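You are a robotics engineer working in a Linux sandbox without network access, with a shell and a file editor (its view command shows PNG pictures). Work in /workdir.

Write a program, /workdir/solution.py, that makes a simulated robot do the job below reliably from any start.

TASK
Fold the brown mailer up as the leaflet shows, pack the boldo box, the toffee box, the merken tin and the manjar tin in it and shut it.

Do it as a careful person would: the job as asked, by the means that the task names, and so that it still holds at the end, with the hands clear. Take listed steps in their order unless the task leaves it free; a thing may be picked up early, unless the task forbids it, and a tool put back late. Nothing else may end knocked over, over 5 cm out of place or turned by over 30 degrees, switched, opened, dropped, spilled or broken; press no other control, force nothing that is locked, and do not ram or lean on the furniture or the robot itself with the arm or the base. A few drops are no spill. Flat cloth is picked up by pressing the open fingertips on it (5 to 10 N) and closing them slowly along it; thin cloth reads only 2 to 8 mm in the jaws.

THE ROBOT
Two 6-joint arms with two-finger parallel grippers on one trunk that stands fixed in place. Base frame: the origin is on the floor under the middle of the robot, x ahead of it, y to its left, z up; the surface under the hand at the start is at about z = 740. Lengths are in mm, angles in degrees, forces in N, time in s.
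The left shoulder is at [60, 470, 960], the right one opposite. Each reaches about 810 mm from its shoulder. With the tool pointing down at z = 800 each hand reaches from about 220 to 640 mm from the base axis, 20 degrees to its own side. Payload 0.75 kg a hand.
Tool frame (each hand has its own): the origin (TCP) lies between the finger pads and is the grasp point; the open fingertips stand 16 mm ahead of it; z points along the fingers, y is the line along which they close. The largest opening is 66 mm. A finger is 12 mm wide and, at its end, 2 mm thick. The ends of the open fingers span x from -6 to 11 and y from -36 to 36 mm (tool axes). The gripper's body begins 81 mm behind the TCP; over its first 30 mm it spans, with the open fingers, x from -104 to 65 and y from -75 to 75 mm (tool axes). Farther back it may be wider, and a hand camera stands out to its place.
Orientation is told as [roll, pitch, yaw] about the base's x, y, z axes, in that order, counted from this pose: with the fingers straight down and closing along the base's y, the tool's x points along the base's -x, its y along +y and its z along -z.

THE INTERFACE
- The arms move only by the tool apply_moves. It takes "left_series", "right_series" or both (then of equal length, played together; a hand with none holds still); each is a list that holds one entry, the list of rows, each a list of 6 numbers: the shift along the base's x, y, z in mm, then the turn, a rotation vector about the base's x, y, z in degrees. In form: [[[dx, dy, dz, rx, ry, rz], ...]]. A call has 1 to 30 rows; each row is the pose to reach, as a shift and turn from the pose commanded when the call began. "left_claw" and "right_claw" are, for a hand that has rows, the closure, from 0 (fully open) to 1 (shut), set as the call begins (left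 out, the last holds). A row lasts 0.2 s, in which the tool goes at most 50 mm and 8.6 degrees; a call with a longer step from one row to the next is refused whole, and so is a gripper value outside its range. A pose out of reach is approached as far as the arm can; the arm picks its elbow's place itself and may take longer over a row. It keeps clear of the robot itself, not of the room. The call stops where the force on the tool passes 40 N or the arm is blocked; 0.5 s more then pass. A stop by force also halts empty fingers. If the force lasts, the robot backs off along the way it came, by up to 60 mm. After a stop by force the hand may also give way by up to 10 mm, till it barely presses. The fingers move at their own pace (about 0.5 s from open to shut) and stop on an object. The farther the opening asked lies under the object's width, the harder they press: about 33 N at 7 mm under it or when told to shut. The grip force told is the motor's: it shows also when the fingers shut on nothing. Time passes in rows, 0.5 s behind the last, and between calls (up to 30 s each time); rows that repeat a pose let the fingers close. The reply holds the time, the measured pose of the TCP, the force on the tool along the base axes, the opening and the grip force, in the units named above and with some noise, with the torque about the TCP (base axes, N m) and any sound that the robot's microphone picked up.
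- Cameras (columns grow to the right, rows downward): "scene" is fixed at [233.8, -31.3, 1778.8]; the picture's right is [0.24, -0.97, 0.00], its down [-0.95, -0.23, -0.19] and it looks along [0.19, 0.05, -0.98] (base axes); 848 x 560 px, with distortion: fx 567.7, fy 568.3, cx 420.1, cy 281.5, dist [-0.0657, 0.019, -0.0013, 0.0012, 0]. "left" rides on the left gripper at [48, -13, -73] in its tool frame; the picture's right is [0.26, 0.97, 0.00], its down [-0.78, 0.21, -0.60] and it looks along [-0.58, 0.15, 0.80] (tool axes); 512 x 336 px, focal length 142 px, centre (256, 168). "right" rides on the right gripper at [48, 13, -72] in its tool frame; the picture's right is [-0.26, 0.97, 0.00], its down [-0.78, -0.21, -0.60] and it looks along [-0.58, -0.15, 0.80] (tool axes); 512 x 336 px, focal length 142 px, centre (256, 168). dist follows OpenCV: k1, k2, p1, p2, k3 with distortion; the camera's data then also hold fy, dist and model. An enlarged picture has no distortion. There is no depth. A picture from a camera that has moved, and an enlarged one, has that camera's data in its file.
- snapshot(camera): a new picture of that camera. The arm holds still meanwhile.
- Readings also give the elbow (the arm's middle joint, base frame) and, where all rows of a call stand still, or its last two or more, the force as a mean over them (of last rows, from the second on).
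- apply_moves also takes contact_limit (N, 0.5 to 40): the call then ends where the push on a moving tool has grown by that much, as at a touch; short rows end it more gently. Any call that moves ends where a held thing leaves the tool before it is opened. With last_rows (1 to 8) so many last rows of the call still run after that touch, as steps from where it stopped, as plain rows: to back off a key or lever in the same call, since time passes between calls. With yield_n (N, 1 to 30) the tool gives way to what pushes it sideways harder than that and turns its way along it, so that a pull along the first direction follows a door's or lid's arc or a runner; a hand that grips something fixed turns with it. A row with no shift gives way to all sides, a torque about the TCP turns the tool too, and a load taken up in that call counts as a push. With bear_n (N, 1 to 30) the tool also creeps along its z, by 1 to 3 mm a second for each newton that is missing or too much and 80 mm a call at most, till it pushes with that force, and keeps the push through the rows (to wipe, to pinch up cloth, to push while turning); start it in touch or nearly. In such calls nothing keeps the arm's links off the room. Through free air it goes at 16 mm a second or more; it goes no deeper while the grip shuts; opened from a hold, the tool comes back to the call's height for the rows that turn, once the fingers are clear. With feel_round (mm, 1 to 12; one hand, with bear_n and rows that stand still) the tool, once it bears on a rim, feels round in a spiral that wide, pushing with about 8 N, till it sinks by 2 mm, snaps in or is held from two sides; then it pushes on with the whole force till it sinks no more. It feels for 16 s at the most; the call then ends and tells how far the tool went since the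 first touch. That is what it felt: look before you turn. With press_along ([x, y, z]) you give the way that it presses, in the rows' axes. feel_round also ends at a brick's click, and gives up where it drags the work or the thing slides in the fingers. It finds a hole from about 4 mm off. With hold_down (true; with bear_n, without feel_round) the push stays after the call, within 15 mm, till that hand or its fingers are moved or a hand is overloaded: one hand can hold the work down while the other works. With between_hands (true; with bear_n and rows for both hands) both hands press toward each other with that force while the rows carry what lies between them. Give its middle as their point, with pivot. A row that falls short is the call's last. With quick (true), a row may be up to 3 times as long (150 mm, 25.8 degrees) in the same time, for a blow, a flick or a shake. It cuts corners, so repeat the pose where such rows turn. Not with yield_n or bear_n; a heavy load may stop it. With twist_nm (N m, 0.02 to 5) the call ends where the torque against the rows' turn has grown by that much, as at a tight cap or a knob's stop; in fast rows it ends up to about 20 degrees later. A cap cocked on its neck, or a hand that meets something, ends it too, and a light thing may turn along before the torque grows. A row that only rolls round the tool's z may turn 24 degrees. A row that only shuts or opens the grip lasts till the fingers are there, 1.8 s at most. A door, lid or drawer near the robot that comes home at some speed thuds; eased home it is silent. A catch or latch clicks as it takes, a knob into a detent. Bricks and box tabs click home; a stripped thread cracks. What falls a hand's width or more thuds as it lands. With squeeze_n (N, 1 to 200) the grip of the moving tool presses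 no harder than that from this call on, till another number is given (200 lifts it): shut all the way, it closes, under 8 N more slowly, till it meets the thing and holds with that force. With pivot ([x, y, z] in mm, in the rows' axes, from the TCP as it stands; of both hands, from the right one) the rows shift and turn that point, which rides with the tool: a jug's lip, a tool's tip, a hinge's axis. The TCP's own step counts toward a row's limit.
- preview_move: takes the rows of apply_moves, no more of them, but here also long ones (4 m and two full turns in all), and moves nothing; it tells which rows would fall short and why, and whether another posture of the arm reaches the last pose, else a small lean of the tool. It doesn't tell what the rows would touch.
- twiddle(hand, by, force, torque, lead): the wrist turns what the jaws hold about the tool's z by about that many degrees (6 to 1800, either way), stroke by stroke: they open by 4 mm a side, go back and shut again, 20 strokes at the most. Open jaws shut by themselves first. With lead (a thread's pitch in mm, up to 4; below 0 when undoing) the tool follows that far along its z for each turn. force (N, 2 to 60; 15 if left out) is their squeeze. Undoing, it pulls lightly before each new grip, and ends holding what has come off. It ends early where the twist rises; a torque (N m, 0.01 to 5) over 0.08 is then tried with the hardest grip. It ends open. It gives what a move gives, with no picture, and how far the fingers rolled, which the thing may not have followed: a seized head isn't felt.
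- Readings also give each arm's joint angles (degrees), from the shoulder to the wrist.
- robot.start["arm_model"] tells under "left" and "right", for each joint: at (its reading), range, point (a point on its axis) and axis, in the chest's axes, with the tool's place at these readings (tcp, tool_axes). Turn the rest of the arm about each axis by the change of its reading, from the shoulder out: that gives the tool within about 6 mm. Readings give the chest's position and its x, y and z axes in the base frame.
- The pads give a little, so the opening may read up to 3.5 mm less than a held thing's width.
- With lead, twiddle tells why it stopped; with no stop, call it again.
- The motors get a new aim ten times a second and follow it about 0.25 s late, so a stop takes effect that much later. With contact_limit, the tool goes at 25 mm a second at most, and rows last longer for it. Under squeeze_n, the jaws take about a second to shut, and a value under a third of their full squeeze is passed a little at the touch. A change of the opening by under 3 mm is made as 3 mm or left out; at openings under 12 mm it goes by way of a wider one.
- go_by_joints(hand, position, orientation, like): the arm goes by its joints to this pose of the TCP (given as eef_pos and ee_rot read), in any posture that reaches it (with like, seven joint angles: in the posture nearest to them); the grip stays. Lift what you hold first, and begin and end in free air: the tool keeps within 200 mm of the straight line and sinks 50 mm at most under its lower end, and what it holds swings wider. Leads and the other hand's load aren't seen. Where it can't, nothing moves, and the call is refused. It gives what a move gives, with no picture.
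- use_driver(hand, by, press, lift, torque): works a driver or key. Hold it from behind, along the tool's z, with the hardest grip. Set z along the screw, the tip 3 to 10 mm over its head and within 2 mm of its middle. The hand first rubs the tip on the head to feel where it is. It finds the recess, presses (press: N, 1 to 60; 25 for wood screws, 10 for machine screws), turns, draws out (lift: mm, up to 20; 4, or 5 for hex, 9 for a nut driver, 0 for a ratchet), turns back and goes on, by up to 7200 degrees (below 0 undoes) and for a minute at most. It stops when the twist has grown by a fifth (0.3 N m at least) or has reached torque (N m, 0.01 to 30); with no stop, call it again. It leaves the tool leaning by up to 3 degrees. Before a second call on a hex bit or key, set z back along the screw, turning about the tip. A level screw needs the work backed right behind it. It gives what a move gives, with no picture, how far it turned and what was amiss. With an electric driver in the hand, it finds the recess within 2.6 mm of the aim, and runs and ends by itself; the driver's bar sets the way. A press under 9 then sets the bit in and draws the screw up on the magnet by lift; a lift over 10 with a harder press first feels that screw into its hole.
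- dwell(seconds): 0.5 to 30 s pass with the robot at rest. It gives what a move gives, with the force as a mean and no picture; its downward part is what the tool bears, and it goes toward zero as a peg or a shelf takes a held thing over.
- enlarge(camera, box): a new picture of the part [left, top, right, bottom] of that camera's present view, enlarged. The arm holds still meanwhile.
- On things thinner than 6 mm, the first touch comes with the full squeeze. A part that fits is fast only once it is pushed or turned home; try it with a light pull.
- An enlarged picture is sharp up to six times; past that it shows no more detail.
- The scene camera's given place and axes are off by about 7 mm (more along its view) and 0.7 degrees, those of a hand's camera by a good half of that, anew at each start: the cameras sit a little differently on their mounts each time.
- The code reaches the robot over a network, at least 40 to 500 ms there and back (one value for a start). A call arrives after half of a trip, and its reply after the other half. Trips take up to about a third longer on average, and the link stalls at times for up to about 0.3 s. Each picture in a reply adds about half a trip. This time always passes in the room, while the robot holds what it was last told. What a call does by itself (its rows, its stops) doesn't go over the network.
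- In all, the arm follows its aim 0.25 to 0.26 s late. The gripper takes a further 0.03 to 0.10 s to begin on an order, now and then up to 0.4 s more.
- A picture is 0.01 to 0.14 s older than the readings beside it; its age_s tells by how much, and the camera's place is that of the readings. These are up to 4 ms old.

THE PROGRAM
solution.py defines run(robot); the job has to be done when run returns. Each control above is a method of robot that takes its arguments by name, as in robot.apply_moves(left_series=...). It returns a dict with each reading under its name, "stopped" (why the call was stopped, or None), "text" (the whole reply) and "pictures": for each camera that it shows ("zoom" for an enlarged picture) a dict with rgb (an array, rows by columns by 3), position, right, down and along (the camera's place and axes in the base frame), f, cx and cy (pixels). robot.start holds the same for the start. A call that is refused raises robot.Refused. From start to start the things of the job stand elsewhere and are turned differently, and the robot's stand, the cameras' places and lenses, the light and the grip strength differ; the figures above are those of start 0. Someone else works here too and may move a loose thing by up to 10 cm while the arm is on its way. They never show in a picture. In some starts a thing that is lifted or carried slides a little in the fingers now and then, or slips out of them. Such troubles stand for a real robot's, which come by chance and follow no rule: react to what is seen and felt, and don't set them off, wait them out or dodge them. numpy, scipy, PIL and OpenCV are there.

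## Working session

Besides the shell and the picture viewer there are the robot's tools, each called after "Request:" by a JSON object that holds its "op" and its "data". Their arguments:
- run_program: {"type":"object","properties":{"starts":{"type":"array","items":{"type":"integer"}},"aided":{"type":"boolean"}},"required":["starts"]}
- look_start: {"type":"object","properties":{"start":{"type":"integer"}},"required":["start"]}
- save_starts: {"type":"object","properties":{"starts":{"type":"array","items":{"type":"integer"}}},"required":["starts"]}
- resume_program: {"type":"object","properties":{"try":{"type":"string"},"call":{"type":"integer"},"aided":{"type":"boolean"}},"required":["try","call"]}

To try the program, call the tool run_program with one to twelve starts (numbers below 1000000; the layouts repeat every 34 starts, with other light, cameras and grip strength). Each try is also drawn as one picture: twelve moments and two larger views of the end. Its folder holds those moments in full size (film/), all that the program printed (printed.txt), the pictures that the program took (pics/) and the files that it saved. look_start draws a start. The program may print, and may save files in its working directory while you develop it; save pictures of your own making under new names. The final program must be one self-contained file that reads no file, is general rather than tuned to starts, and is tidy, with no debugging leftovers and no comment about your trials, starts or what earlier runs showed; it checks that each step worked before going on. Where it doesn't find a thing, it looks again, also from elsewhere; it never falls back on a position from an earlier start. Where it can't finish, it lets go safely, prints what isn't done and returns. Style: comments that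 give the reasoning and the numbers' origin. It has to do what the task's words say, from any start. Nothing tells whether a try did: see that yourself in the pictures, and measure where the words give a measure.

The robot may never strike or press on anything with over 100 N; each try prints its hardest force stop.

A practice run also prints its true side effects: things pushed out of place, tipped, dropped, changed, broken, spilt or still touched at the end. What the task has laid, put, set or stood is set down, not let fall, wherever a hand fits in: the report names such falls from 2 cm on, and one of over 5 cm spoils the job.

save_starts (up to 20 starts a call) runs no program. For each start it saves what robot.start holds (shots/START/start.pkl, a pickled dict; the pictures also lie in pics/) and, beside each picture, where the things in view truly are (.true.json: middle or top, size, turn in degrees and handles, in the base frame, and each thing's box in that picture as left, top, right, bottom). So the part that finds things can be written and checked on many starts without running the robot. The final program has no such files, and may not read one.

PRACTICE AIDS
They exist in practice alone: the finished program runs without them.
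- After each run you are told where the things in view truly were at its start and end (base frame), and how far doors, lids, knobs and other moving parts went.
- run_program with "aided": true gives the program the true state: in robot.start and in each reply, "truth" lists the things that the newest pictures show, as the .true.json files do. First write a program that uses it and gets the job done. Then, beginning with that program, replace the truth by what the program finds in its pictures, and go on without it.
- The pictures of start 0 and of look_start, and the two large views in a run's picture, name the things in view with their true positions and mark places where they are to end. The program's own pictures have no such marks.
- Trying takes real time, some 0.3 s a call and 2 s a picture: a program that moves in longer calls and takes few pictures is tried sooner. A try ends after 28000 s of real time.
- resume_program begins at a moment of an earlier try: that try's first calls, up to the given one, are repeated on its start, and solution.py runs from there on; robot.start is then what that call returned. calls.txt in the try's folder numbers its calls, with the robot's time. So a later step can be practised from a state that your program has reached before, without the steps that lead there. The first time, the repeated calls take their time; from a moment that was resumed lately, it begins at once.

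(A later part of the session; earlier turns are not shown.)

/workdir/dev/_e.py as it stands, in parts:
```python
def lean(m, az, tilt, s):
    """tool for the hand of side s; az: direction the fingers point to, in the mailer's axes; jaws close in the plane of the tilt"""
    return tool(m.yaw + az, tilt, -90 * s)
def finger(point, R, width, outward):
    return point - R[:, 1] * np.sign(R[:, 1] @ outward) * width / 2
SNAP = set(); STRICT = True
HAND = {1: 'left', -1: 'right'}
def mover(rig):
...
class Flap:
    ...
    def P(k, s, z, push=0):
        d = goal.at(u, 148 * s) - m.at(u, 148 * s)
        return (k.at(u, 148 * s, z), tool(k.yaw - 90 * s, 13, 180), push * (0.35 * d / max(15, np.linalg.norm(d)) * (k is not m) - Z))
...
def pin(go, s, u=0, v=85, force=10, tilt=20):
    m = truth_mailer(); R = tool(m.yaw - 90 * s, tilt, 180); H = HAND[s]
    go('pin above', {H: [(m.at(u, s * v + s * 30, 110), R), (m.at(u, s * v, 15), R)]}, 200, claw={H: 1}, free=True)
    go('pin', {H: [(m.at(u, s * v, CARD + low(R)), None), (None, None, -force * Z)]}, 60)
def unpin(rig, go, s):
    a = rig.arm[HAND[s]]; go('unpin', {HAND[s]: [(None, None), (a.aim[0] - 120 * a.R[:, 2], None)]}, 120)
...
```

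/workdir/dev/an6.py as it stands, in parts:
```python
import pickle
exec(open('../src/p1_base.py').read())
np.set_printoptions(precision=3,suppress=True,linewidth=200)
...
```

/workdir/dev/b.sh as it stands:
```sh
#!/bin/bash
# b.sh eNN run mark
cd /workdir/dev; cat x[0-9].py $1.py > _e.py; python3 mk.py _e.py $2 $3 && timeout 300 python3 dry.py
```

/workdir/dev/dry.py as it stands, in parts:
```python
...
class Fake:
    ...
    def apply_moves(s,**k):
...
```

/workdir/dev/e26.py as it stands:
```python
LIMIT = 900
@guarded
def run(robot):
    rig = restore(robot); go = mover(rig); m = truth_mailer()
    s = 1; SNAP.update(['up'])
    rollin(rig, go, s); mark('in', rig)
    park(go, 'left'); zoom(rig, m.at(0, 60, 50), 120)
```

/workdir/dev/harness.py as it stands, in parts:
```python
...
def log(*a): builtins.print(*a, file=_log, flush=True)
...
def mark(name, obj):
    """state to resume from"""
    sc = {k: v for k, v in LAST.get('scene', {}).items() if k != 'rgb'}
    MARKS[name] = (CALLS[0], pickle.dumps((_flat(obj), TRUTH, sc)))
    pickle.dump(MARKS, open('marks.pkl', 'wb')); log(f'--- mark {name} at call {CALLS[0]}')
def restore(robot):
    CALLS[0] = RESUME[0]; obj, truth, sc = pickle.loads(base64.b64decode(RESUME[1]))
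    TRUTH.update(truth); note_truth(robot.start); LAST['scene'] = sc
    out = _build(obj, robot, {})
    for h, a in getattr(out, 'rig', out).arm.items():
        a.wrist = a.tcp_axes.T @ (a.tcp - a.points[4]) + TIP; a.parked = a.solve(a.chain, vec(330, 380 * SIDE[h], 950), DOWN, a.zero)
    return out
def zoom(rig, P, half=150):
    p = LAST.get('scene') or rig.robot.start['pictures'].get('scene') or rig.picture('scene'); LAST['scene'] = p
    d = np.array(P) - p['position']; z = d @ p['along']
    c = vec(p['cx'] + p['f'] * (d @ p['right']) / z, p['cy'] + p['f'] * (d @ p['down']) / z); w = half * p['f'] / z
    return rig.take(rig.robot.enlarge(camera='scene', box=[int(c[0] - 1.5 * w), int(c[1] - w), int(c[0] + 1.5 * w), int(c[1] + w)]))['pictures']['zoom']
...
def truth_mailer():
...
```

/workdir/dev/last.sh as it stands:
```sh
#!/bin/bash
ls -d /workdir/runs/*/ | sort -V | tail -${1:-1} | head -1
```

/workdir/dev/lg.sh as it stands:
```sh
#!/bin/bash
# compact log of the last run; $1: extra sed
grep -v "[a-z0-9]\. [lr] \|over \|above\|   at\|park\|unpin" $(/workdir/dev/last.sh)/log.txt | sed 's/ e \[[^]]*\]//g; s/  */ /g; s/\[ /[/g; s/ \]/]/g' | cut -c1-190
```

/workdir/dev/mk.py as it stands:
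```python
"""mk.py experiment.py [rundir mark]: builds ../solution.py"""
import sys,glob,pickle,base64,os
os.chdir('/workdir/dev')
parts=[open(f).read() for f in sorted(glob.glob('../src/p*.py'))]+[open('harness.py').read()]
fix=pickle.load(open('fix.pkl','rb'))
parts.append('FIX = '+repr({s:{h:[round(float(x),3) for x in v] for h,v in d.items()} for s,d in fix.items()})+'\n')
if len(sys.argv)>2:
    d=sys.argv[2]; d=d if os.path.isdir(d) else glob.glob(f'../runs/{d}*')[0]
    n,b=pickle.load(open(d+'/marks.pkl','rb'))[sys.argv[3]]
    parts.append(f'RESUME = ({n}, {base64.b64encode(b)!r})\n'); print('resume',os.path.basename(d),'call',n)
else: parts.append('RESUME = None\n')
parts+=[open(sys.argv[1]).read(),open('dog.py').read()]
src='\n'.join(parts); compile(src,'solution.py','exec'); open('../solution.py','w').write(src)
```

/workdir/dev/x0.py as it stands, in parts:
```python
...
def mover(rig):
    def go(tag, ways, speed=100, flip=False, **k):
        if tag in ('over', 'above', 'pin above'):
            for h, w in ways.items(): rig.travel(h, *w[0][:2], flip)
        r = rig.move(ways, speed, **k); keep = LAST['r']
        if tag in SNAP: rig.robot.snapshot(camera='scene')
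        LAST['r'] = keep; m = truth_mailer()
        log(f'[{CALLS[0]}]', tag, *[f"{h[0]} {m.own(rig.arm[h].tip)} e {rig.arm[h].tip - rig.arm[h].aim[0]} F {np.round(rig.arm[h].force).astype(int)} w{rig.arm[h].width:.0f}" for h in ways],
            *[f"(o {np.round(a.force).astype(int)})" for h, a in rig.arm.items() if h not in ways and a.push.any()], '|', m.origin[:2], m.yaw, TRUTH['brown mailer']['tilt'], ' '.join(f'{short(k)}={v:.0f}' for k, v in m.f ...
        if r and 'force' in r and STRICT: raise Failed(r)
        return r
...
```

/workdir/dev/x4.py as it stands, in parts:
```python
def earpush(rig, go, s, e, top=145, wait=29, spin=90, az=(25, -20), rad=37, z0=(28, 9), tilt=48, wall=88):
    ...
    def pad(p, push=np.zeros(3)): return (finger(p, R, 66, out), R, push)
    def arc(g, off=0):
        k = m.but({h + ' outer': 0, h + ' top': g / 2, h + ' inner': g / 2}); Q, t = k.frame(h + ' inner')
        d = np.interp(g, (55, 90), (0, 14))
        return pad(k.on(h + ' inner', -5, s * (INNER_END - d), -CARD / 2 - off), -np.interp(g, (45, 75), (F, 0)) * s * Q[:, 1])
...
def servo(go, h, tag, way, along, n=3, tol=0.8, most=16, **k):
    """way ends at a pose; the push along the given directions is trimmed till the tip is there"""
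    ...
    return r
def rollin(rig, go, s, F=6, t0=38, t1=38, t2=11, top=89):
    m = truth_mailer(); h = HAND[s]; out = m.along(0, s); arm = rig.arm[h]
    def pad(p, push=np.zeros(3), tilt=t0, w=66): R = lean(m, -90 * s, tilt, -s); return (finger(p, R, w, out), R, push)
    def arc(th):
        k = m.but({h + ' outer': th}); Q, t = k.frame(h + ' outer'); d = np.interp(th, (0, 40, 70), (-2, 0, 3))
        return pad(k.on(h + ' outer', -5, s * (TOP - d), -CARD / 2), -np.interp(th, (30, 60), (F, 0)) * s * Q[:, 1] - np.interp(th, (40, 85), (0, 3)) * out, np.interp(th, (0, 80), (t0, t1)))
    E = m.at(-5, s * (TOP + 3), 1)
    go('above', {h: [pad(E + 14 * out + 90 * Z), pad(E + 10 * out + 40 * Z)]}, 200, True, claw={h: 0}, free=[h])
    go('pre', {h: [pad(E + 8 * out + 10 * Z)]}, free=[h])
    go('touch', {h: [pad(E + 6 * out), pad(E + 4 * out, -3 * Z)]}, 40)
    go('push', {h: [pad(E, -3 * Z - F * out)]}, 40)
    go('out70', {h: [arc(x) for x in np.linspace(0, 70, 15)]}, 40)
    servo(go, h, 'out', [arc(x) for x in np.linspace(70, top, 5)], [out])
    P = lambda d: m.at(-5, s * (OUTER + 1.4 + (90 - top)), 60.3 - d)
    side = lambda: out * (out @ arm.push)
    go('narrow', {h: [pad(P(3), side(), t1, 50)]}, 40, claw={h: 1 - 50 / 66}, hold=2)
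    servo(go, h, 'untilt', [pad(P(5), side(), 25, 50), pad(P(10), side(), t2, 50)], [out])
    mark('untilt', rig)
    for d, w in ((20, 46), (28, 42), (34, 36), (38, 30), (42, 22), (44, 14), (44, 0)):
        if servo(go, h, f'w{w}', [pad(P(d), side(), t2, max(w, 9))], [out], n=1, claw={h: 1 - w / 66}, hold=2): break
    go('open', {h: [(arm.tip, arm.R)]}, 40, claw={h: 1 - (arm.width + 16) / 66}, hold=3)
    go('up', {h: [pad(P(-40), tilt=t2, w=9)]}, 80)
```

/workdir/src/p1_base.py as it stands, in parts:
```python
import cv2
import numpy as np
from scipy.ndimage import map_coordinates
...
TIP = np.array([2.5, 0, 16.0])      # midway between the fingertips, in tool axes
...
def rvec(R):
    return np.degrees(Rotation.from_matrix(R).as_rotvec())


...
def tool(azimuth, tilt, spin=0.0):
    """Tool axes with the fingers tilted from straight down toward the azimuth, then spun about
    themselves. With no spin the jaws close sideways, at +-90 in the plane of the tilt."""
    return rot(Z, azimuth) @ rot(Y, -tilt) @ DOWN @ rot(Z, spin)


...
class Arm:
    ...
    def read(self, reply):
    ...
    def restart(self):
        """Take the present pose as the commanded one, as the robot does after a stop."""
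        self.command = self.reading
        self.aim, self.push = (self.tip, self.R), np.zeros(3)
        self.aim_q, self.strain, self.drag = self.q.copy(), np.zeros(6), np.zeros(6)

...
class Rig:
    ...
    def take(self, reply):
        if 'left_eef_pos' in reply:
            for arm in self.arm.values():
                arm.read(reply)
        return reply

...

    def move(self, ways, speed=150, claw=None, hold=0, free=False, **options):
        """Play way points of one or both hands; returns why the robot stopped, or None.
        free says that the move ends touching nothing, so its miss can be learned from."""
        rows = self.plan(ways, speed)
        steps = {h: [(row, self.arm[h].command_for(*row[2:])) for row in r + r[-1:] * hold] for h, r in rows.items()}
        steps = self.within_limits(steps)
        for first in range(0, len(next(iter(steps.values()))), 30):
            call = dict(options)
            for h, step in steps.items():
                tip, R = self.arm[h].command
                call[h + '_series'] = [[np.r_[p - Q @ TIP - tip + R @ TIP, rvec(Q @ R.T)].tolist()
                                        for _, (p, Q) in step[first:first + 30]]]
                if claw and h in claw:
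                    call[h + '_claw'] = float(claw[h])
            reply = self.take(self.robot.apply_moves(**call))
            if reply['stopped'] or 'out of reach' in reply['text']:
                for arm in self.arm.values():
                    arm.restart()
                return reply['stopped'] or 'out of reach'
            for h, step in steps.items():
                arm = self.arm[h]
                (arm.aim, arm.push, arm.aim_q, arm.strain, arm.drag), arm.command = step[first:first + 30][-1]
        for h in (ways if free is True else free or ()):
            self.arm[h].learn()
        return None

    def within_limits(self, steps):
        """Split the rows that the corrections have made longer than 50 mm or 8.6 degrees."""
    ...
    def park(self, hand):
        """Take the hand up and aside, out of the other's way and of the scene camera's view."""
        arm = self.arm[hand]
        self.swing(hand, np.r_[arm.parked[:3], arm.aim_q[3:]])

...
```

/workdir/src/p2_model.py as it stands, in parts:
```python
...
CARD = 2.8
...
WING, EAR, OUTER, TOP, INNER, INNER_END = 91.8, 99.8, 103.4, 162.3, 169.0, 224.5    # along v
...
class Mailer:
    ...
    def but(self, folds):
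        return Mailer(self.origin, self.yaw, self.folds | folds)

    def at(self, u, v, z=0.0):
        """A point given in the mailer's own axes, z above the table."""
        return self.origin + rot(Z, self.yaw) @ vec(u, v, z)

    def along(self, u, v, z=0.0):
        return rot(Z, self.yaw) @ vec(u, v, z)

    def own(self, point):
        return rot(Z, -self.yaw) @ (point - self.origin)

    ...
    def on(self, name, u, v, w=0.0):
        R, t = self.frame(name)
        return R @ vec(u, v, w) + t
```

```bash
cd /workdir/dev
python3 - <<'E'
s=open('x0.py').read()
s=s.replace("if h not in ways and a.push.any()]","if h not in ways and a.tip[2] < 810]")
open('x0.py','w').write(s)
s=open('../src/p1_base.py').read()
old=s[s.index("        steps = self.within_limits(steps)\n"):s.index("        for h in (ways if free is True")]
new='''        for _ in range(40):
            steps = self.within_limits(steps)
            call = dict(options)
            for h, step in steps.items():
                tip, R = self.arm[h].command
                call[h + '_series'] = [[np.r_[p - Q @ TIP - tip + R @ TIP, rvec(Q @ R.T)].tolist() for _, (p, Q) in step[:30]]]
                if claw and h in claw:
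                    call[h + '_claw'] = float(claw[h])
            reply = self.take(self.robot.apply_moves(**call))
            stop = reply['stopped'] or ('out of reach' if 'out of reach' in reply['text'] else None)
            if stop and (carrying or 'left the tool' not in stop):
                for arm in self.arm.values():
                    arm.restart()
                return stop
            # Card that gives way between the fingers is told as a lost load; the move then goes on.
            row = re.search(r'in row (\\d+)', reply['text']) if stop else None
            done = max(1, int(row[1]) - 1) if row else 30
            for h, step in steps.items():
                arm = self.arm[h]
                (arm.aim, arm.push, arm.aim_q, arm.strain, arm.drag), arm.command = step[:done][-1]
                if stop:
                    arm.command = arm.reading
            steps = {h: step[done:] or (step[-1:] if stop else []) for h, step in steps.items()}
            if not any(steps.values()):
                break
'''
s=s.replace(old,new).replace("hold=0, free=False, **options):","hold=0, free=False, carrying=False, **options):").replace("import cv2\n","import re\n\nimport cv2\n")
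open('../src/p1_base.py','w').write(s)
s=open('x4.py').read()
s=s.replace("def rollin(rig, go, s, F=6, t0=38, t1=38, t2=11, top=89):","def rollin(rig, go, s, F=6, t0=38, t1=38, t2=11, top=89, first=True):")
a=s.index("    go('above', {h: [pad(E + 14"); b=s.index("    P = lambda d"); c=s.index("    go('narrow'"); d=s.index("    for d, w in ((20")
ind=lambda t:''.join('    '+l+'\n' for l in t.splitlines())
s=s[:a]+s[b:c]+"    if first:\n"+ind(s[a:b])+ind(s[c:d])+s[d:]
open('x4.py','w').write(s)
E
sed -i 's/rollin(rig, go, s)/rollin(rig, go, s, first=False)/' e26.py; ./b.sh e26 065 untilt
```

```text
resume 065_start23 call 177
--- mark in at call 201

['w0', 'open', 'up']
```

Request:
{"op": "resume_program", "data": {"try": "065_start23", "call": 177, "aided": true}}

```text
start 23: the program ran to its end; ended at 498 s after 5 calls; force stops 1, the hardest at 40 N; side effects: parcel is still touched; parcel left roll is still touched; parcel left inner is still touched; picture: runs/066_start23/film.png
truly, at the start (base frame, mm): brown mailer middle [358.0, -11.0, 741.0], turned -96.0 degrees; boldo box middle [606.0, 305.0, 755.0], turned 84.0 degrees; brown mailer inside top [362.0, -12.0, 743.0], turned -96.0 degrees; toffee box middle [384.0, 352.0, 751.0], turned 166.0 degrees; merken tin middle [440.0, -312.0, 755.0], turned -35.0 degrees; manjar tin middle [524.0, -247.0, 755.0], turned -176.0 degrees; brown mailer left inner wall middle [379.0, 186.0, 741.0], turned to 0.0 degrees (shut 90.0, open 0.0); brown mailer right outer wall middle [343.0, -143.0, 741.0], turned to -0.0 degrees (shut 90.0, open 0.0); brown mailer left wall top middle [376.0, 154.0, 741.0], turned to 0.0 degrees (shut 90.0, open 0.0); brown mailer right wall top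 middle [340.0, -176.0, 741.0], turned to 0.0 degrees (shut 90.0, open 0.0); brown mailer right front ear middle [260.0, -126.0, 741.0], turned to -0.0 degrees (shut 90.0, open 0.0); brown mailer left outer wall middle [372.0, 121.0, 741.0], turned to -0.0 degrees (shut 90.0, open 0.0); brown mailer right inner wall middle [336.0, -208.0, 741.0], turned to 0.0 degrees (shut 90.0, open 0.0); brown mailer right back ear middle [428.0, -145.0, 741.0], turned to 0.0 degrees (shut 90.0, open 0.0); brown mailer left front ear middle [287.0, 122.0, 741.0], turned to -0.0 degrees (shut 90.0, open 0.0); brown mailer left back ear middle [455.0, 104.0, 741.0], turned to 0.0 degrees (shut 90.0, open 0.0)
truly, at the end (base frame, mm): brown mailer middle [393.0, 19.0, 741.0], turned -99.0 degrees; boldo box middle [606.0, 305.0, 755.0], turned 84.0 degrees; brown mailer inside top [396.0, 19.0, 743.0], turned -99.0 degrees; toffee box middle [384.0, 352.0, 751.0], turned 166.0 degrees; merken tin middle [440.0, -312.0, 755.0], turned -35.0 degrees; manjar tin middle [524.0, -247.0, 755.0], turned -176.0 degrees; brown mailer left inner wall middle [404.0, 86.0, 808.0], turned to 6.2 degrees (shut 90.0, open 0.0); brown mailer left wall top middle [409.0, 117.0, 802.0], turned to 71.7 degrees (shut 90.0, open 0.0); brown mailer left outer wall middle [409.0, 121.0, 771.0], turned to 90.4 degrees (shut 90.0, open 0.0); brown mailer left front ear middle [369.0, 119.0, 775.0], turned to 102.2 degrees (shut 90.0, open 0.0); brown mailer left back ear middle [449.0, 103.0, 775.0], turned to 108.5 degrees (shut 90.0, open 0.0); brown mailer front wall middle [330.0, 30.0, 770.0], turned to 75.9 degrees (shut 90.0, open 0.0); brown mailer right outer wall middle [371.0, -112.0, 742.0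], turned to 0.2 degrees (shut 90.0, open 0.0); brown mailer back wall middle [457.0, 9.0, 770.0], turned to 73.4 degrees (shut 90.0, open 0.0); brown mailer right front ear middle [309.0, -94.0, 769.0], turned to -1.0 degrees (shut 90.0, open 0.0); brown mailer left lid wing middle [499.0, 117.0, 851.0], turned to -0.3 degrees (shut 90.0, open 0.0)
truly, parts that move: brown mailer left inner wall turns from 90 (shut) to 0 (open) degrees: 0 at the start, 0 to 13.9 on the way, 6.2 at the end; brown mailer right outer wall turns from 90 (shut) to 0 (open) degrees: -0 at the start, -0 to 0.2 on the way, 0.2 at the end; brown mailer left wall top turns from 90 (shut) to 0 (open) degrees: 0 at the start, 0 to 85.9 on the way, 71.7 at the end; brown mailer right wall top turns from 90 (shut) to 0 (open) degrees: 0 at the start, 0 to 0.2 on the way, 0.2 at the end; brown mailer right front ear turns from 90 (shut) to 0 (open) degrees: -0 at the start, -1.1 to -0 on the way, -1 at the end; brown mailer left outer wall turns from 90 (shut) to 0 (open) degrees: -0 at the start, -0 to 91 on the way, 90.4 at the end; brown mailer right inner wall turns from 90 (shut) to 0 (open) degrees: 0 at the start, -0.1 to 0 on the way, -0.1 at the end; brown mailer right back ear turns from 90 (shut) to 0 (open) degrees: 0 at the start, -0.9 to 0 on the way, -0.9 at the end
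EXC      ^^^^^^^^^^^^^^^
<run_path>.Failed: stopped in row 4 (left hand): the force on the tool passed its limit at 40 N (the readings are from after the stop); the commanded pose is now the measured one
```

```bash
cd /workdir; dev/lg.sh
```

```text
 w46 push [-0. 9.8 0.]
[181] w46 l [0.1 78.9 66.1] F [-10 -1 33] w45 (o [-2 -4 17]) | [392. 19.] -9.0 0 f=76 b=73 Lfear=100 Lbear=106 Lout=89 Ltop=72 Lin=8
 ![182] stopped in row 4 (left hand): the force on the tool passed its limit at 40 N (the readings are from after the stop); the commanded pose is now the measured one
 ~^^^^^^^^^^^^^^^
 File "solution.py", line 752, in run
 rollin(rig, go, s, first=False); mark('in', rig)
 ~~~~~~^^^^^^^^^^^^^^^^^^^^^^^^^
 File "solution.py", line 744, in rollin
 if servo(go, h, f'w{w}', [pad(P(d), side(), t2, max(w, 9))], [out], n=1, claw={h: 1 - w / 66}, hold=2): break
 ~~~~~^^^^^^^^^^^^^^^^^^^^^^^^^^^^^^^^^^^^^^^^^^^^^^^^^^^^^^^^^^^^^^^^^^^^^^^^^^^^^^^^^^^^^^^^^^^^^^
 File "solution.py", line 716, in servo
 arm = go.rig.arm[h]; r = go(tag + '.', {h: way}, 40, **k)
 ~~^^^^^^^^^^^^^^^^^^^^^^^^^^^^^^
 File "solution.py", line 527, in go
 if r and 'force' in r and STRICT: raise Failed(r)
 ^^^^^^^^^^^^^^^
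<run_path>.Failed: stopped in row 4 (left hand): the force on the tool passed its limit at 40 N (the readings are from after the stop); the commanded pose is now the measured one
```

```bash
cd /workdir/dev; sed -i 's/rollin(rig, go, s, first=False)/rollin(rig, go, s, top=86)/' e26.py; sed -i 's/P = lambda d: m.at(-5, s \* (OUTER + 1.4 + (90 - top)), 60.3 - d)/P = lambda d: m.at(-5, s * (OUTER + 1.4 + (90 - top) * np.interp(d, (20, 40), (1, 0))), 60.3 - d)/' x4.py; ./b.sh e26 061 pre
```

```text
resume 061_start23 call 159
--- mark in at call 198

['w0', 'open', 'up']
```

Request:
{"op": "resume_program", "data": {"try": "061_start23", "call": 159, "aided": true}}

```text
start 23: the program ran to its end; ended at 499 s after 25 calls; force stops 1, the hardest at 49 N; side effects: parcel is still touched; parcel left roll is still touched; parcel left inner is still touched; picture: runs/067_start23/film.png
truly, at the start (base frame, mm): brown mailer middle [358.0, -11.0, 741.0], turned -96.0 degrees; boldo box middle [606.0, 305.0, 755.0], turned 84.0 degrees; brown mailer inside top [362.0, -12.0, 743.0], turned -96.0 degrees; toffee box middle [384.0, 352.0, 751.0], turned 166.0 degrees; merken tin middle [440.0, -312.0, 755.0], turned -35.0 degrees; manjar tin middle [524.0, -247.0, 755.0], turned -176.0 degrees; brown mailer left inner wall middle [379.0, 186.0, 741.0], turned to 0.0 degrees (shut 90.0, open 0.0); brown mailer right outer wall middle [343.0, -143.0, 741.0], turned to -0.0 degrees (shut 90.0, open 0.0); brown mailer left wall top middle [376.0, 154.0, 741.0], turned to 0.0 degrees (shut 90.0, open 0.0); brown mailer right wall top middle [340.0, -176.0, 741.0], turned to 0.0 degrees (shut 90.0, open 0.0); brown mailer right front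 ear middle [260.0, -126.0, 741.0], turned to -0.0 degrees (shut 90.0, open 0.0); brown mailer left outer wall middle [372.0, 121.0, 741.0], turned to -0.0 degrees (shut 90.0, open 0.0); brown mailer right inner wall middle [336.0, -208.0, 741.0], turned to 0.0 degrees (shut 90.0, open 0.0); brown mailer right back ear middle [428.0, -145.0, 741.0], turned to 0.0 degrees (shut 90.0, open 0.0); brown mailer left front ear middle [287.0, 122.0, 741.0], turned to -0.0 degrees (shut 90.0, open 0.0); brown mailer left back ear middle [455.0, 104.0, 741.0], turned to 0.0 degrees (shut 90.0, open 0.0)
truly, at the end (base frame, mm): brown mailer middle [393.0, 19.0, 741.0], turned -99.0 degrees; boldo box middle [606.0, 305.0, 755.0], turned 84.0 degrees; brown mailer inside top [397.0, 19.0, 743.0], turned -99.0 degrees; toffee box middle [384.0, 352.0, 751.0], turned 166.0 degrees; merken tin middle [440.0, -312.0, 755.0], turned -35.0 degrees; manjar tin middle [524.0, -247.0, 755.0], turned -176.0 degrees; brown mailer left inner wall middle [405.0, 92.0, 808.0], turned to 10.0 degrees (shut 90.0, open 0.0); brown mailer left wall top middle [410.0, 123.0, 802.0], turned to 74.0 degrees (shut 90.0, open 0.0); brown mailer left outer wall middle [410.0, 124.0, 771.0], turned to 84.9 degrees (shut 90.0, open 0.0); brown mailer left front ear middle [370.0, 123.0, 775.0], turned to 93.7 degrees (shut 90.0, open 0.0); brown mailer left back ear middle [449.0, 108.0, 776.0], turned to 97.9 degrees (shut 90.0, open 0.0); brown mailer front wall middle [330.0, 30.0, 770.0], turned to 75.2 degrees (shut 90.0, open 0.0); brown mailer right outer wall middle [371.0, -112.0, 742.0], turned to 0.2 degrees (shut 90.0, open 0.0); brown mailer back wall middle [457.0, 9.0, 770.0], turned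 to 73.2 degrees (shut 90.0, open 0.0); brown mailer right front ear middle [309.0, -94.0, 769.0], turned to -1.0 degrees (shut 90.0, open 0.0); brown mailer left lid wing middle [500.0, 117.0, 851.0], turned to -0.3 degrees (shut 90.0, open 0.0)
truly, parts that move: brown mailer left inner wall turns from 90 (shut) to 0 (open) degrees: 0 at the start, 0 to 19.9 on the way, 10 at the end; brown mailer right outer wall turns from 90 (shut) to 0 (open) degrees: -0 at the start, -0 to 0.2 on the way, 0.2 at the end; brown mailer left wall top turns from 90 (shut) to 0 (open) degrees: 0 at the start, 0 to 85.9 on the way, 74 at the end; brown mailer right wall top turns from 90 (shut) to 0 (open) degrees: 0 at the start, 0 to 0.2 on the way, 0.2 at the end; brown mailer right front ear turns from 90 (shut) to 0 (open) degrees: -0 at the start, -1.1 to -0 on the way, -1 at the end; brown mailer left outer wall turns from 90 (shut) to 0 (open) degrees: -0 at the start, -0 to 90.6 on the way, 84.9 at the end; brown mailer right inner wall turns from 90 (shut) to 0 (open) degrees: 0 at the start, -0.1 to 0 on the way, -0.1 at the end; brown mailer right back ear turns from 90 (shut) to 0 (open) degrees: 0 at the start, -0.9 to 0 on the way, -0.9 at the end
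EXC      ^^^^^^^^^^^^^^^
<run_path>.Failed: stopped in row 3 (left hand): the force on the tool passed its limit at 49 N (the readings are from after the stop); the commanded pose is now the measured one
```

```bash
cd /workdir; dev/lg.sh
```

```text
[165] pre l [-5.1 147. 31.7] F [-8 4 5] w66 (o [0 -1 17]) | [392. 20.] -9.0 0 f=75 b=72 Lfear=77 Lbear=80 Ltop=86 Lin=4
[166] touch l [-5.6 145.3 21.7] F [-9 7 10] w66 (o [0 0 17]) | [392. 20.] -9.0 0 f=75 b=72 Lfear=77 Lbear=80 Ltop=86 Lin=4
[167] push l [-4.2 143.4 21.9] F [-10 14 13] w66 (o [-1 0 16]) | [392. 20.] -9.0 0 f=75 b=72 Lfear=77 Lbear=80 Ltop=86 Lin=4
[168] out70 l [-4.3 102.7 74.5] F [-4 6 0] w66 (o [-1 -2 16]) | [392. 19.] -9.0 0 f=74 b=72 Lfear=80 Lbear=80 Lout=64 Ltop=86 Lin=4
 out push [-0. -3. 0.]
[171] out l [-1.6 84. 80.5] F [-6 8 8] w66 (o [-1 -2 17]) | [392. 19.] -9.0 0 f=74 b=72 Lfear=88 Lbear=91 Lout=83 Ltop=74 Lin=3
[172] narrow l [-2.1 87. 77.7] F [9 -3 10] w49 (o [-1 -2 17]) | [392. 19.] -9.0 0 f=74 b=72 Lfear=89 Lbear=94 Lout=85 Ltop=73 Lin=3
 untilt push [-0. 5.9 0.]
[178] untilt l [-1.2 86.8 65.8] F [-1 -2 16] w50 (o [-4 -5 17]) | [392. 19.] -9.0 0 f=75 b=73 Lfear=86 Lbear=87 Lout=80 Ltop=72 Lin=19
--- mark untilt at call 178
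 w46 push [-0. 8. 0.]
[182] w46 l [-0.4 86.5 65.4] F [-10 3 32] w46 (o [-4 -3 17]) | [392. 19.] -9.0 0 f=75 b=73 Lfear=87 Lbear=92 Lout=82 Ltop=74 Lin=14
 ![183] stopped in row 3 (left hand): the force on the tool passed its limit at 49 N (the readings are from after the stop); the commanded pose is now the measured one
))
 ~^^^^^^^^^^^^^^^
 File "solution.py", line 752, in run
 rollin(rig, go, s, top=86); mark('in', rig)
 ~~~~~~^^^^^^^^^^^^^^^^^^^^
 File "solution.py", line 744, in rollin
 if servo(go, h, f'w{w}', [pad(P(d), side(), t2, max(w, 9))], [out], n=1, claw={h: 1 - w / 66}, hold=2): break
 ~~~~~^^^^^^^^^^^^^^^^^^^^^^^^^^^^^^^^^^^^^^^^^^^^^^^^^^^^^^^^^^^^^^^^^^^^^^^^^^^^^^^^^^^^^^^^^^^^^^
 File "solution.py", line 716, in servo
 arm = go.rig.arm[h]; r = go(tag + '.', {h: way}, 40, **k)
 ~~^^^^^^^^^^^^^^^^^^^^^^^^^^^^^^
 File "solution.py", line 527, in go
 if r and 'force' in r and STRICT: raise Failed(r)
 ^^^^^^^^^^^^^^^
<run_path>.Failed: stopped in row 3 (left hand): the force on the tool passed its limit at 49 N (the readings are from after the stop); the commanded pose is now the measured one
```

```bash
cd /workdir/dev; python3 - <<'E'
s=open('x4.py').read()
s=s.replace("t0=38, t1=38","t0=40, t1=46").replace("d = np.interp(th, (0, 40, 70), (-2, 0, 3))","d = np.interp(th, (0, 20, 60), (-2, 2, 17))")
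s=s.replace("[arc(x) for x in np.linspace(70, top, 5)], [out])","[arc(x) for x in np.linspace(70, top, 5)], [out, Z], tol=1.5)")
s=s.replace("pad(P(3), side(), t1, 50)","pad(P(16), side(), t1, 50)").replace("[pad(P(5), side(), 25, 50), pad(P(10), side(), t2, 50)]","[pad(P(17), side(), 25, 50), pad(P(20), side(), t2, 50)]").replace("((20, 46), (28, 42),","((28, 42),")
open('x4.py','w').write(s)
E
sed -i 's/top=86/top=88/' e26.py; ./b.sh e26 061 pre
```

```text
resume 061_start23 call 159
--- mark in at call 195

['w0', 'open', 'up']
```

Request:
{"op": "resume_program", "data": {"try": "061_start23", "call": 159, "aided": true}}

```text
start 23: the program ran to its end; ended at 524 s after 45 calls; force stops 0; side effects: parcel is still touched; parcel left side is still touched; parcel left inner is still touched; picture: runs/068_start23/film.png
truly, at the start (base frame, mm): brown mailer middle [358.0, -11.0, 741.0], turned -96.0 degrees; boldo box middle [606.0, 305.0, 755.0], turned 84.0 degrees; brown mailer inside top [362.0, -12.0, 743.0], turned -96.0 degrees; toffee box middle [384.0, 352.0, 751.0], turned 166.0 degrees; merken tin middle [440.0, -312.0, 755.0], turned -35.0 degrees; manjar tin middle [524.0, -247.0, 755.0], turned -176.0 degrees; brown mailer left inner wall middle [379.0, 186.0, 741.0], turned to 0.0 degrees (shut 90.0, open 0.0); brown mailer right outer wall middle [343.0, -143.0, 741.0], turned to -0.0 degrees (shut 90.0, open 0.0); brown mailer left wall top middle [376.0, 154.0, 741.0], turned to 0.0 degrees (shut 90.0, open 0.0); brown mailer right wall top middle [340.0, -176.0, 741.0], turned to 0.0 degrees (shut 90.0, open 0.0); brown mailer right front ear middle [260.0, -126.0, 741.0], turned to -0.0 degrees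 (shut 90.0, open 0.0); brown mailer left outer wall middle [372.0, 121.0, 741.0], turned to -0.0 degrees (shut 90.0, open 0.0); brown mailer right inner wall middle [336.0, -208.0, 741.0], turned to 0.0 degrees (shut 90.0, open 0.0); brown mailer right back ear middle [428.0, -145.0, 741.0], turned to 0.0 degrees (shut 90.0, open 0.0); brown mailer left front ear middle [287.0, 122.0, 741.0], turned to -0.0 degrees (shut 90.0, open 0.0); brown mailer left back ear middle [455.0, 104.0, 741.0], turned to 0.0 degrees (shut 90.0, open 0.0)
truly, at the end (base frame, mm): brown mailer middle [394.0, 20.0, 741.0], turned -100.0 degrees; boldo box middle [606.0, 305.0, 755.0], turned 84.0 degrees; brown mailer inside top [398.0, 19.0, 743.0], turned -100.0 degrees; toffee box middle [384.0, 352.0, 751.0], turned 166.0 degrees; merken tin middle [440.0, -312.0, 755.0], turned -35.0 degrees; manjar tin middle [524.0, -247.0, 755.0], turned -176.0 degrees; brown mailer left inner wall middle [409.0, 108.0, 801.0], turned to 105.9 degrees (shut 90.0, open 0.0); brown mailer left outer wall middle [413.0, 129.0, 770.0], turned to 76.2 degrees (shut 90.0, open 0.0); brown mailer left front ear middle [373.0, 127.0, 775.0], turned to 85.2 degrees (shut 90.0, open 0.0); brown mailer left back ear middle [450.0, 114.0, 775.0], turned to 85.2 degrees (shut 90.0, open 0.0); brown mailer front wall middle [332.0, 31.0, 770.0], turned to 76.3 degrees (shut 90.0, open 0.0); brown mailer back wall middle [457.0, 9.0, 770.0], turned to 76.3 degrees (shut 90.0, open 0.0); brown mailer right outer wall middle [372.0, -111.0, 742.0], turned to 0.3 degrees (shut 90.0, open 0.0); brown mailer right front ear middle [311.0, -92.0, 769.0], turned to -1.0 degrees (shut 90.0, open 0.0); brown mailer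 right back ear middle [436.0, -114.0, 769.0], turned to -0.8 degrees (shut 90.0, open 0.0); brown mailer left lid wing middle [496.0, 118.0, 853.0], turned to -0.3 degrees (shut 90.0, open 0.0)
truly, parts that move: brown mailer left inner wall turns from 90 (shut) to 0 (open) degrees: 0 at the start, 0 to 106.6 on the way, 105.9 at the end; brown mailer right outer wall turns from 90 (shut) to 0 (open) degrees: -0 at the start, -0 to 0.4 on the way, 0.3 at the end; brown mailer left wall top turns from 90 (shut) to 0 (open) degrees: 0 at the start, 0 to 85.9 on the way, 62.4 at the end; brown mailer right wall top turns from 90 (shut) to 0 (open) degrees: 0 at the start, 0 to 0.2 on the way, 0.2 at the end; brown mailer right front ear turns from 90 (shut) to 0 (open) degrees: -0 at the start, -1.1 to -0 on the way, -1 at the end; brown mailer left outer wall turns from 90 (shut) to 0 (open) degrees: -0 at the start, -0 to 80.9 on the way, 76.2 at the end; brown mailer right inner wall turns from 90 (shut) to 0 (open) degrees: 0 at the start, -0.1 to 0 on the way, -0.1 at the end; brown mailer right back ear turns from 90 (shut) to 0 (open) degrees: 0 at the start, -0.9 to 0 on the way, -0.8 at the end
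EXC     return self._answer()
           ~~~~~~~~~~~~^^
Refused: -0.050000000000000044 is not a number from 0 to 1
```

```bash
cd /workdir; dev/lg.sh
```

```text
[164] pre l [-5.6 147.7 31.9] F [-9 5 5] w66 (o [0 -1 17]) | [392. 20.] -9.0 0 f=75 b=72 Lfear=77 Lbear=80 Ltop=86 Lin=4
[165] touch l [-4.9 146.1 22.3] F [-10 8 11] w65 (o [0 0 16]) | [392. 20.] -9.0 0 f=75 b=72 Lfear=77 Lbear=80 Ltop=86 Lin=4
[166] push l [-3.6 144.3 22.9] F [-11 19 18] w66 (o [-1 -2 18]) | [392. 20.] -9.0 0 f=75 b=72 Lfear=77 Lbear=80 Ltop=86 Lin=4
[167] out70 l [-3.5 104. 60.8] F [3 4 -6] w66 (o [-2 -2 18]) | [392. 19.] -9.0 0 f=75 b=72 Lfear=77 Lbear=80 Lout=56 Ltop=80 Lin=3
 out push [0.3 -15.5 4.1]
[173] out l [-2.8 101.8 63.5] F [6 17 -8] w66 (o [-3 -6 21]) | [395. 15.] -10.0 0 f=75 b=72 Lfear=78 Lbear=80 Lout=58 Ltop=75 Lin=4
[174] narrow l [-2.4 103.9 61.5] F [4 17 9] w66 (o [-8 -13 22]) | [395. 14.] -10.0 0 f=75 b=72 Lfear=77 Lbear=80 Lout=56 Ltop=75 Lin=7
 untilt push [0. -2.9 0.]
[179] untilt l [-3.8 86.6 48.7] F [6 -3 10] w62 (o [-7 -10 22]) | [393. 15.] -9.0 0 f=74 b=72 Lfear=84 Lbear=83 Lout=74 Ltop=62 Lin=41
--- mark untilt at call 179
 w42 push [0. 0.6 0.]
[183] w42 l [-3.2 86.9 42.8] F [1 -3 14] w56 (o [-5 -9 22]) | [393. 16.] -9.0 0 f=74 b=72 Lfear=84 Lbear=83 Lout=74 Ltop=62 Lin=83
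 w36 push [0. 6.5 0.]
[187] w36 l [-2.8 85.9 40.5] F [-1 -7 17] w54 (o [-4 -8 20]) | [393. 16.] -9.0 0 f=74 b=73 Lfear=85 Lbear=84 Lout=76 Ltop=62 Lin=104
 w30 push [0. 14.4 0.]
[191] w30 l [-3.4 85.9 39.8] F [-8 -7 24] w54 (o [-4 -6 21]) | [394. 16.] -9.0 0 f=74 b=74 Lfear=85 Lbear=85 Lout=76 Ltop=62 Lin=105
 w22 push [0. 16. 0.]
[195] w22 l [-2.6 86.2 38.3] F [-7 -11 23] w54 (o [-3 -6 19]) | [394. 16.] -9.0 0 f=75 b=74 Lfear=85 Lbear=85 Lout=76 Ltop=62 Lin=106
 w14 push [0. 16. 0.]
[199] w14 l [-1.8 85.2 36.9] F [-3 -16 26] w53 (o [-2 -5 18]) | [394. 17.] -9.0 0 f=76 b=75 Lfear=85 Lbear=85 Lout=77 Ltop=62 Lin=106
 w0 push [-0.3 16. 0.]
[203] w0 l [-2.5 85.7 36.9] F [-2 -18 11] w53 (o [-1 -1 16]) | [394. 20.] -10.0 0 f=76 b=76 Lfear=85 Lbear=85 Lout=76 Ltop=62 Lin=106
e "solution.py", line 745, in rollin
 go('open', {h: [(arm.tip, arm.R)]}, 40, claw={h: 1 - (arm.width + 16) / 66}, hold=3)
 ~~^^^^^^^^^^^^^^^^^^^^^^^^^^^^^^^^^^^^^^^^^^^^^^^^^^^^^^^^^^^^^^^^^^^^^^^^^^^^^^^^^^
 File "solution.py", line 522, in go
 r = rig.move(ways, speed, **k); keep = LAST['r']
 File "solution.py", line 263, in move
 reply = self.take(self.robot.apply_moves(**call))
 ~~~~~~~~~~~~~~~~~~~~~~^^^^^^^^
 File "solution.py", line 445, in g
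 r = f(*a, **kw); CALLS[0] += 1; note_truth(r); LAST['r'] = r
 File "solution.py", line 767, in g
 try: return f(*a, **kw)
 ~^^^^^^^^^^
 ~~~~~~~~~~~~^^
Refused: -0.050000000000000044 is not a number from 0 to 1
```

```bash
cd /workdir/dev
python3 - <<'E'
s=open('x4.py').read()
s=s[:s.index('def rollin')]+'''def rollin(rig, go, s, t1=52, t2=11, top=88, W=44):
    m = truth_mailer(); h = HAND[s]; out = m.along(0, s); arm = rig.arm[h]
    def pad(p, push=np.zeros(3), tilt=t1, w=W): R = lean(m, -90 * s, tilt, -s); return (finger(p, R, w, out), R, push)
    def arc(th):
        k = m.but({h + ' outer': th}); d = np.interp(th, (10, 30, 55), (2, 6, 17))
        return pad(k.on(h + ' outer', -5, s * (TOP - d), -CARD / 2), -np.interp(th, (0, 85), (2, 3)) * out, np.interp(th, (55, 88), (t1, 35)))
    E = m.at(-5, s * TOP, 4)
    go('above', {h: [pad(E + 45 * out + 90 * Z), pad(E + 42 * out + 30 * Z)]}, 200, True, claw={h: 1 - W / 66}, free=[h])
    go('pre', {h: [pad(E + 40 * out + 2 * Z)]}, free=[h])
    go('push', {h: [pad(E + 3 * out)]}, 40)
    go('out30', {h: [arc(x) for x in np.linspace(10, 30, 5)]}, 40)
    go('out60', {h: [arc(x) for x in np.linspace(30, 60, 7)]}, 40)
    servo(go, h, 'out', [arc(x) for x in np.linspace(60, top, 6)], [out, Z], tol=1.5)
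    P = lambda d: m.at(-5, s * (OUTER + 1.4 + (90 - top) * np.interp(d, (20, 40), (1, 0))), 60.3 - d)
    side = lambda: out * (out @ arm.push)
    servo(go, h, 'untilt', [pad(P(20), side(), t2)], [out])
    for d, w in ((30, 40), (38, 30), (44, 16), (46, 0)):
        if servo(go, h, f'w{w}', [pad(P(d), side(), t2, max(w, 9))], [out], n=1, claw={h: 1 - w / 66}, hold=2): break
    go('open', {h: [(arm.tip, arm.R)]}, 40, claw={h: max(0, 1 - (arm.width + 16) / 66)}, hold=3)
    go('up', {h: [pad(P(-40), tilt=t2, w=9)]}, 80)
'''
open('x4.py','w').write(s)
E
sed -i "s/SNAP.update(.*)/SNAP.update(['up','push','out30','out60','open'])/" e26.py;  ./b.sh e26 061 pre
```

```text
resume 061_start23 call 159
--- mark in at call 192

['w0', 'open', 'up']
```

Request:
{"op": "resume_program", "data": {"try": "061_start23", "call": 159, "aided": true}}

```text
start 23: the program ran to its end; ended at 522 s after 45 calls; force stops 0; side effects: parcel is still touched; picture: runs/069_start23/film.png
truly, at the start (base frame, mm): brown mailer middle [358.0, -11.0, 741.0], turned -96.0 degrees; boldo box middle [606.0, 305.0, 755.0], turned 84.0 degrees; brown mailer inside top [362.0, -12.0, 743.0], turned -96.0 degrees; toffee box middle [384.0, 352.0, 751.0], turned 166.0 degrees; merken tin middle [440.0, -312.0, 755.0], turned -35.0 degrees; manjar tin middle [524.0, -247.0, 755.0], turned -176.0 degrees; brown mailer left inner wall middle [379.0, 186.0, 741.0], turned to 0.0 degrees (shut 90.0, open 0.0); brown mailer right outer wall middle [343.0, -143.0, 741.0], turned to -0.0 degrees (shut 90.0, open 0.0); brown mailer left wall top middle [376.0, 154.0, 741.0], turned to 0.0 degrees (shut 90.0, open 0.0); brown mailer right wall top middle [340.0, -176.0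, 741.0], turned to 0.0 degrees (shut 90.0, open 0.0); brown mailer right front ear middle [260.0, -126.0, 741.0], turned to -0.0 degrees (shut 90.0, open 0.0); brown mailer left outer wall middle [372.0, 121.0, 741.0], turned to -0.0 degrees (shut 90.0, open 0.0); brown mailer right inner wall middle [336.0, -208.0, 741.0], turned to 0.0 degrees (shut 90.0, open 0.0); brown mailer right back ear middle [428.0, -145.0, 741.0], turned to 0.0 degrees (shut 90.0, open 0.0); brown mailer left front ear middle [287.0, 122.0, 741.0], turned to -0.0 degrees (shut 90.0, open 0.0); brown mailer left back ear middle [455.0, 104.0, 741.0], turned to 0.0 degrees (shut 90.0, open 0.0)
truly, at the end (base frame, mm): brown mailer middle [397.0, 18.0, 741.0], turned -102.0 degrees; boldo box middle [606.0, 305.0, 755.0], turned 84.0 degrees; brown mailer inside top [400.0, 17.0, 743.0], turned -102.0 degrees; toffee box middle [384.0, 352.0, 751.0], turned 166.0 degrees; merken tin middle [440.0, -312.0, 755.0], turned -35.0 degrees; manjar tin middle [524.0, -247.0, 755.0], turned -176.0 degrees; brown mailer front wall middle [335.0, 31.0, 770.0], turned to 77.2 degrees (shut 90.0, open 0.0); brown mailer back wall middle [458.0, 5.0, 770.0], turned to 77.2 degrees (shut 90.0, open 0.0); brown mailer right outer wall middle [369.0, -112.0, 742.0], turned to 0.3 degrees (shut 90.0, open 0.0); brown mailer right front ear middle [309.0, -91.0, 769.0], turned to -1.0 degrees (shut 90.0, open 0.0); brown mailer right back ear middle [433.0, -117.0, 769.0], turned to -0.9 degrees (shut 90.0, open 0.0); brown mailer right wall top middle [363.0, -144.0, 742.0], turned to 0.2 degrees (shut 90.0, open 0.0); brown mailer left inner wall middle [412.0, 93.0, 794.0], turned to 59.1 degrees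 (shut 90.0, open 0.0); brown mailer lid middle [477.0, 2.0, 853.0], turned to -0.1 degrees (shut 90.0, open 0.0); brown mailer right lid wing middle [454.0, -110.0, 853.0], turned to 0.0 degrees (shut 90.0, open 0.0); brown mailer left front ear middle [379.0, 125.0, 774.0], turned to 88.0 degrees (shut 90.0, open 0.0)
truly, parts that move: brown mailer left inner wall turns from 90 (shut) to 0 (open) degrees: 0 at the start, 0 to 111.4 on the way, 59.1 at the end; brown mailer right outer wall turns from 90 (shut) to 0 (open) degrees: -0 at the start, -0 to 0.3 on the way, 0.3 at the end; brown mailer left wall top turns from 90 (shut) to 0 (open) degrees: 0 at the start, 0 to 118.3 on the way, 57.7 at the end; brown mailer right wall top turns from 90 (shut) to 0 (open) degrees: 0 at the start, 0 to 0.2 on the way, 0.2 at the end; brown mailer right front ear turns from 90 (shut) to 0 (open) degrees: -0 at the start, -1.1 to -0 on the way, -1 at the end; brown mailer left outer wall turns from 90 (shut) to 0 (open) degrees: -0 at the start, -0 to 91.6 on the way, 85.1 at the end; brown mailer right inner wall turns from 90 (shut) to 0 (open) degrees: 0 at the start, -0.1 to 0 on the way, -0.1 at the end; brown mailer right back ear turns from 90 (shut) to 0 (open) degrees: 0 at the start, -0.9 to 0 on the way, -0.9 at the end
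```

```bash
cd /workdir; dev/lg.sh
```

```text
[164] pre l [-6. 189. 23.9] F [-8 3 6] w44 (o [0 -1 17]) | [392. 20.] -9.0 0 f=75 b=72 Lfear=77 Lbear=80 Ltop=86 Lin=4
[166] push l [-3.4 153.1 20.1] F [-8 5 6] w44 (o [-1 0 17]) | [392. 20.] -9.0 0 f=75 b=72 Lfear=77 Lbear=80 Lout=3 Ltop=118 Lin=5
[168] out30 l [-3.3 142.4 40.3] F [-1 7 -9] w45 (o [-1 -2 18]) | [392. 20.] -9.0 0 f=75 b=72 Lfear=77 Lbear=80 Lout=21 Ltop=106 Lin=5
[170] out60 l [-1.5 132.5 55.5] F [-4 14 1] w44 (o [-1 -3 18]) | [396. 17.] -11.0 0 f=75 b=72 Lfear=77 Lbear=79 Lout=39 Ltop=91 Lin=4
 out push [0.1 -1.5 -15.9]
[176] out l [-0.6 94.2 70.8] F [1 4 33] w41 (o [-1 -3 17]) | [396. 16.] -11.0 0 f=74 b=72 Lfear=87 Lbear=89 Lout=83 Ltop=72 Lin=3
 untilt push [0.2 -4.3 0.]
[182] untilt l [-8.2 83.9 50.] F [6 0 -4] w45 (o [-2 -4 19]) | [396. 17.] -11.0 0 f=74 b=72 Lfear=89 Lbear=92 Lout=87 Ltop=52 Lin=57
 w40 push [-0. 0.8 0.]
[186] w40 l [-10.1 87.5 35.8] F [0 -2 7] w40 (o [-1 -3 18]) | [396. 17.] -11.0 0 f=74 b=73 Lfear=91 Lbear=91 Lout=89 Ltop=44 Lin=89
 w30 push [-0.2 4.7 0.]
[190] w30 l [-10.1 89.1 32.6] F [-6 -1 15] w31 (o [0 -3 17]) | [396. 17.] -11.0 0 f=75 b=74 Lfear=89 Lbear=89 Lout=89 Ltop=38 Lin=104
 w16 push [-0.5 13.7 0.]
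[194] w16 l [-9.8 90.9 30.3] F [-8 -6 22] w27 (o [-5 -6 17]) | [396. 17.] -11.0 0 f=76 b=75 Lfear=89 Lbear=89 Lout=89 Ltop=37 Lin=110
 w0 push [-0.6 16. 0.]
[198] w0 l [-9.3 92.5 28.4] F [-4 -14 22] w24 (o [-2 -3 15]) | [396. 17.] -11.0 0 f=77 b=77 Lfear=89 Lbear=89 Lout=89 Ltop=42 Lin=111
[200] open l [-9.8 88.7 29.9] F [3 -4 -2] w40 (o [-2 -4 16]) | [397. 18.] -12.0 0 f=77 b=77 Lfear=89 Lbear=89 Lout=88 Ltop=55 Lin=83
[202] up l [-16. 102.4 97.4] F [-1 -1 -8] w40 (o [-1 -2 16]) | [397. 18.] -12.0 0 f=77 b=77 Lfear=88 Lbear=88 Lout=85 Ltop=58 Lin=60
--- mark in at call 202
```

```bash
cd /workdir/dev
cat >> x4.py <<'E'
def earpress(rig, go, s, F=14, top=91, a=36):
    """hand of side s rights both walls by its own side's ears"""
    m = truth_mailer(); h = HAND[s]; arm = rig.arm[h]; R = tool(m.yaw - 90 * s, 8, 180)
    def spots(k): return [k.on(f'{h} {n} ear', e * np.interp(a, (27, 51), (111, 97)), s * (EAR + a)) for n, e in (('front', -1), ('back', 1))]
    def pose(k, up=0, push=0): p = spots(k); return ((p[0] + p[1]) / 2 + up * Z, R, -push * Z)
    def claw(k): p = spots(k); return {h: np.clip(1 - (np.linalg.norm(p[0] - p[1]) - 2) / 66, 0, 1)}
    log('   spots', *[m.own(p) for p in spots(m)])
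    go('over', {h: [pose(m, 70), pose(m, 12)]}, 150, claw=claw(m), free=[h], squeeze_n=200)
    go('on', {h: [pose(m), pose(m, 0, F)]}, 40)
    for t in (1 / 3, 2 / 3, 1):
        k = m.but({n: m.folds[n] + t * (top - m.folds[n]) for n in ('front', 'back')})
        go('right', {h: [pose(k, 0, F)]}, 40, claw=claw(k), hold=3)
def squeeze(rig, go, s, steps=((22, 42), (32, 36), (40, 24), (46, 0))):
    m = truth_mailer(); h = HAND[s]; out = m.along(0, s); arm = rig.arm[h]; R = lean(m, -90 * s, 0, -s)
    def pad(d, w, off=0, push=0): return (finger(m.at(-5, s * (OUTER + 1.4 + off), 60.3 - d), R, w, out), R, -push * Z)
    go('over', {h: [pad(-60, 52, 12), pad(-15, 52, 12)]}, 150, claw={h: 1 - 52 / 66}, free=[h], squeeze_n=200)
    go('down', {h: [pad(12, 52, 10), pad(14, 52, 3)]}, 40)
    for d, w in steps:
        go('squeeze', {h: [pad(d, max(w, 9))]}, 40, claw={h: 1 - w / 66}, hold=3)
    for _ in range(2): go('squeeze', {h: [pad(46, 9)]}, 40, hold=10)
    go('open', {h: [pad(46, 9)]}, 40, claw={h: 1 - 26 / 66}, hold=3)
    go('up', {h: [pad(-50, 9)]}, 80)
E
sed -i 's/^    go(.up., {h: \[pad(P(-40), tilt=t2, w=9)\]}, 80)/    go("up", {h: [pad(P(-40), tilt=t2, w=30)]}, 80)/' x4.py
cat > e27.py <<'E'
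LIMIT = 900
@guarded
def run(robot):
    rig = restore(robot); go = mover(rig); m = truth_mailer()
    SNAP.update(['out', 'on', 'right', 'squeeze', 'open', 'up', 'down'])
    unpin(rig, go, -1); park(go, 'right')
    pin(go, 1, u=-10, v=-10, force=14, tilt=20)
    earpush(rig, go, -1, 1, az=(25, -20)); earpush(rig, go, -1, -1, az=(25, 0))
    unpin(rig, go, 1); park(go, 'left'); mark('ears', rig)
    earpress(rig, go, -1); mark('pressed', rig)
    squeeze(rig, go, 1); unpin(rig, go, -1); mark('lock', rig)
    park(go, 'left'); park(go, 'right'); zoom(rig, m.at(0, 30, 50), 120); go('up', {'left': [(None, None)]})
E
./b.sh e27 069 in
```

```text
resume 069_start23 call 202
EXC    rows = self.plan(ways, speed)
  File "solution.py", line 244, in plan
    raise Failed(f'the {h} hand cannot reach {np.round(pose[0])}')
sol.Failed: the right hand cannot reach [ 274. -119.  787.]

    raise Failed(f'the {h} hand cannot reach {np.round(pose[0])}')
sol.Failed: the right hand cannot reach [ 274. -119.  787.]


['back', 'out', 'over']
212 near r {'rail/right wing': 5}
213 ear45 r {'rail/right wing': 2}
224 over r {'rail/plate': -5}
```

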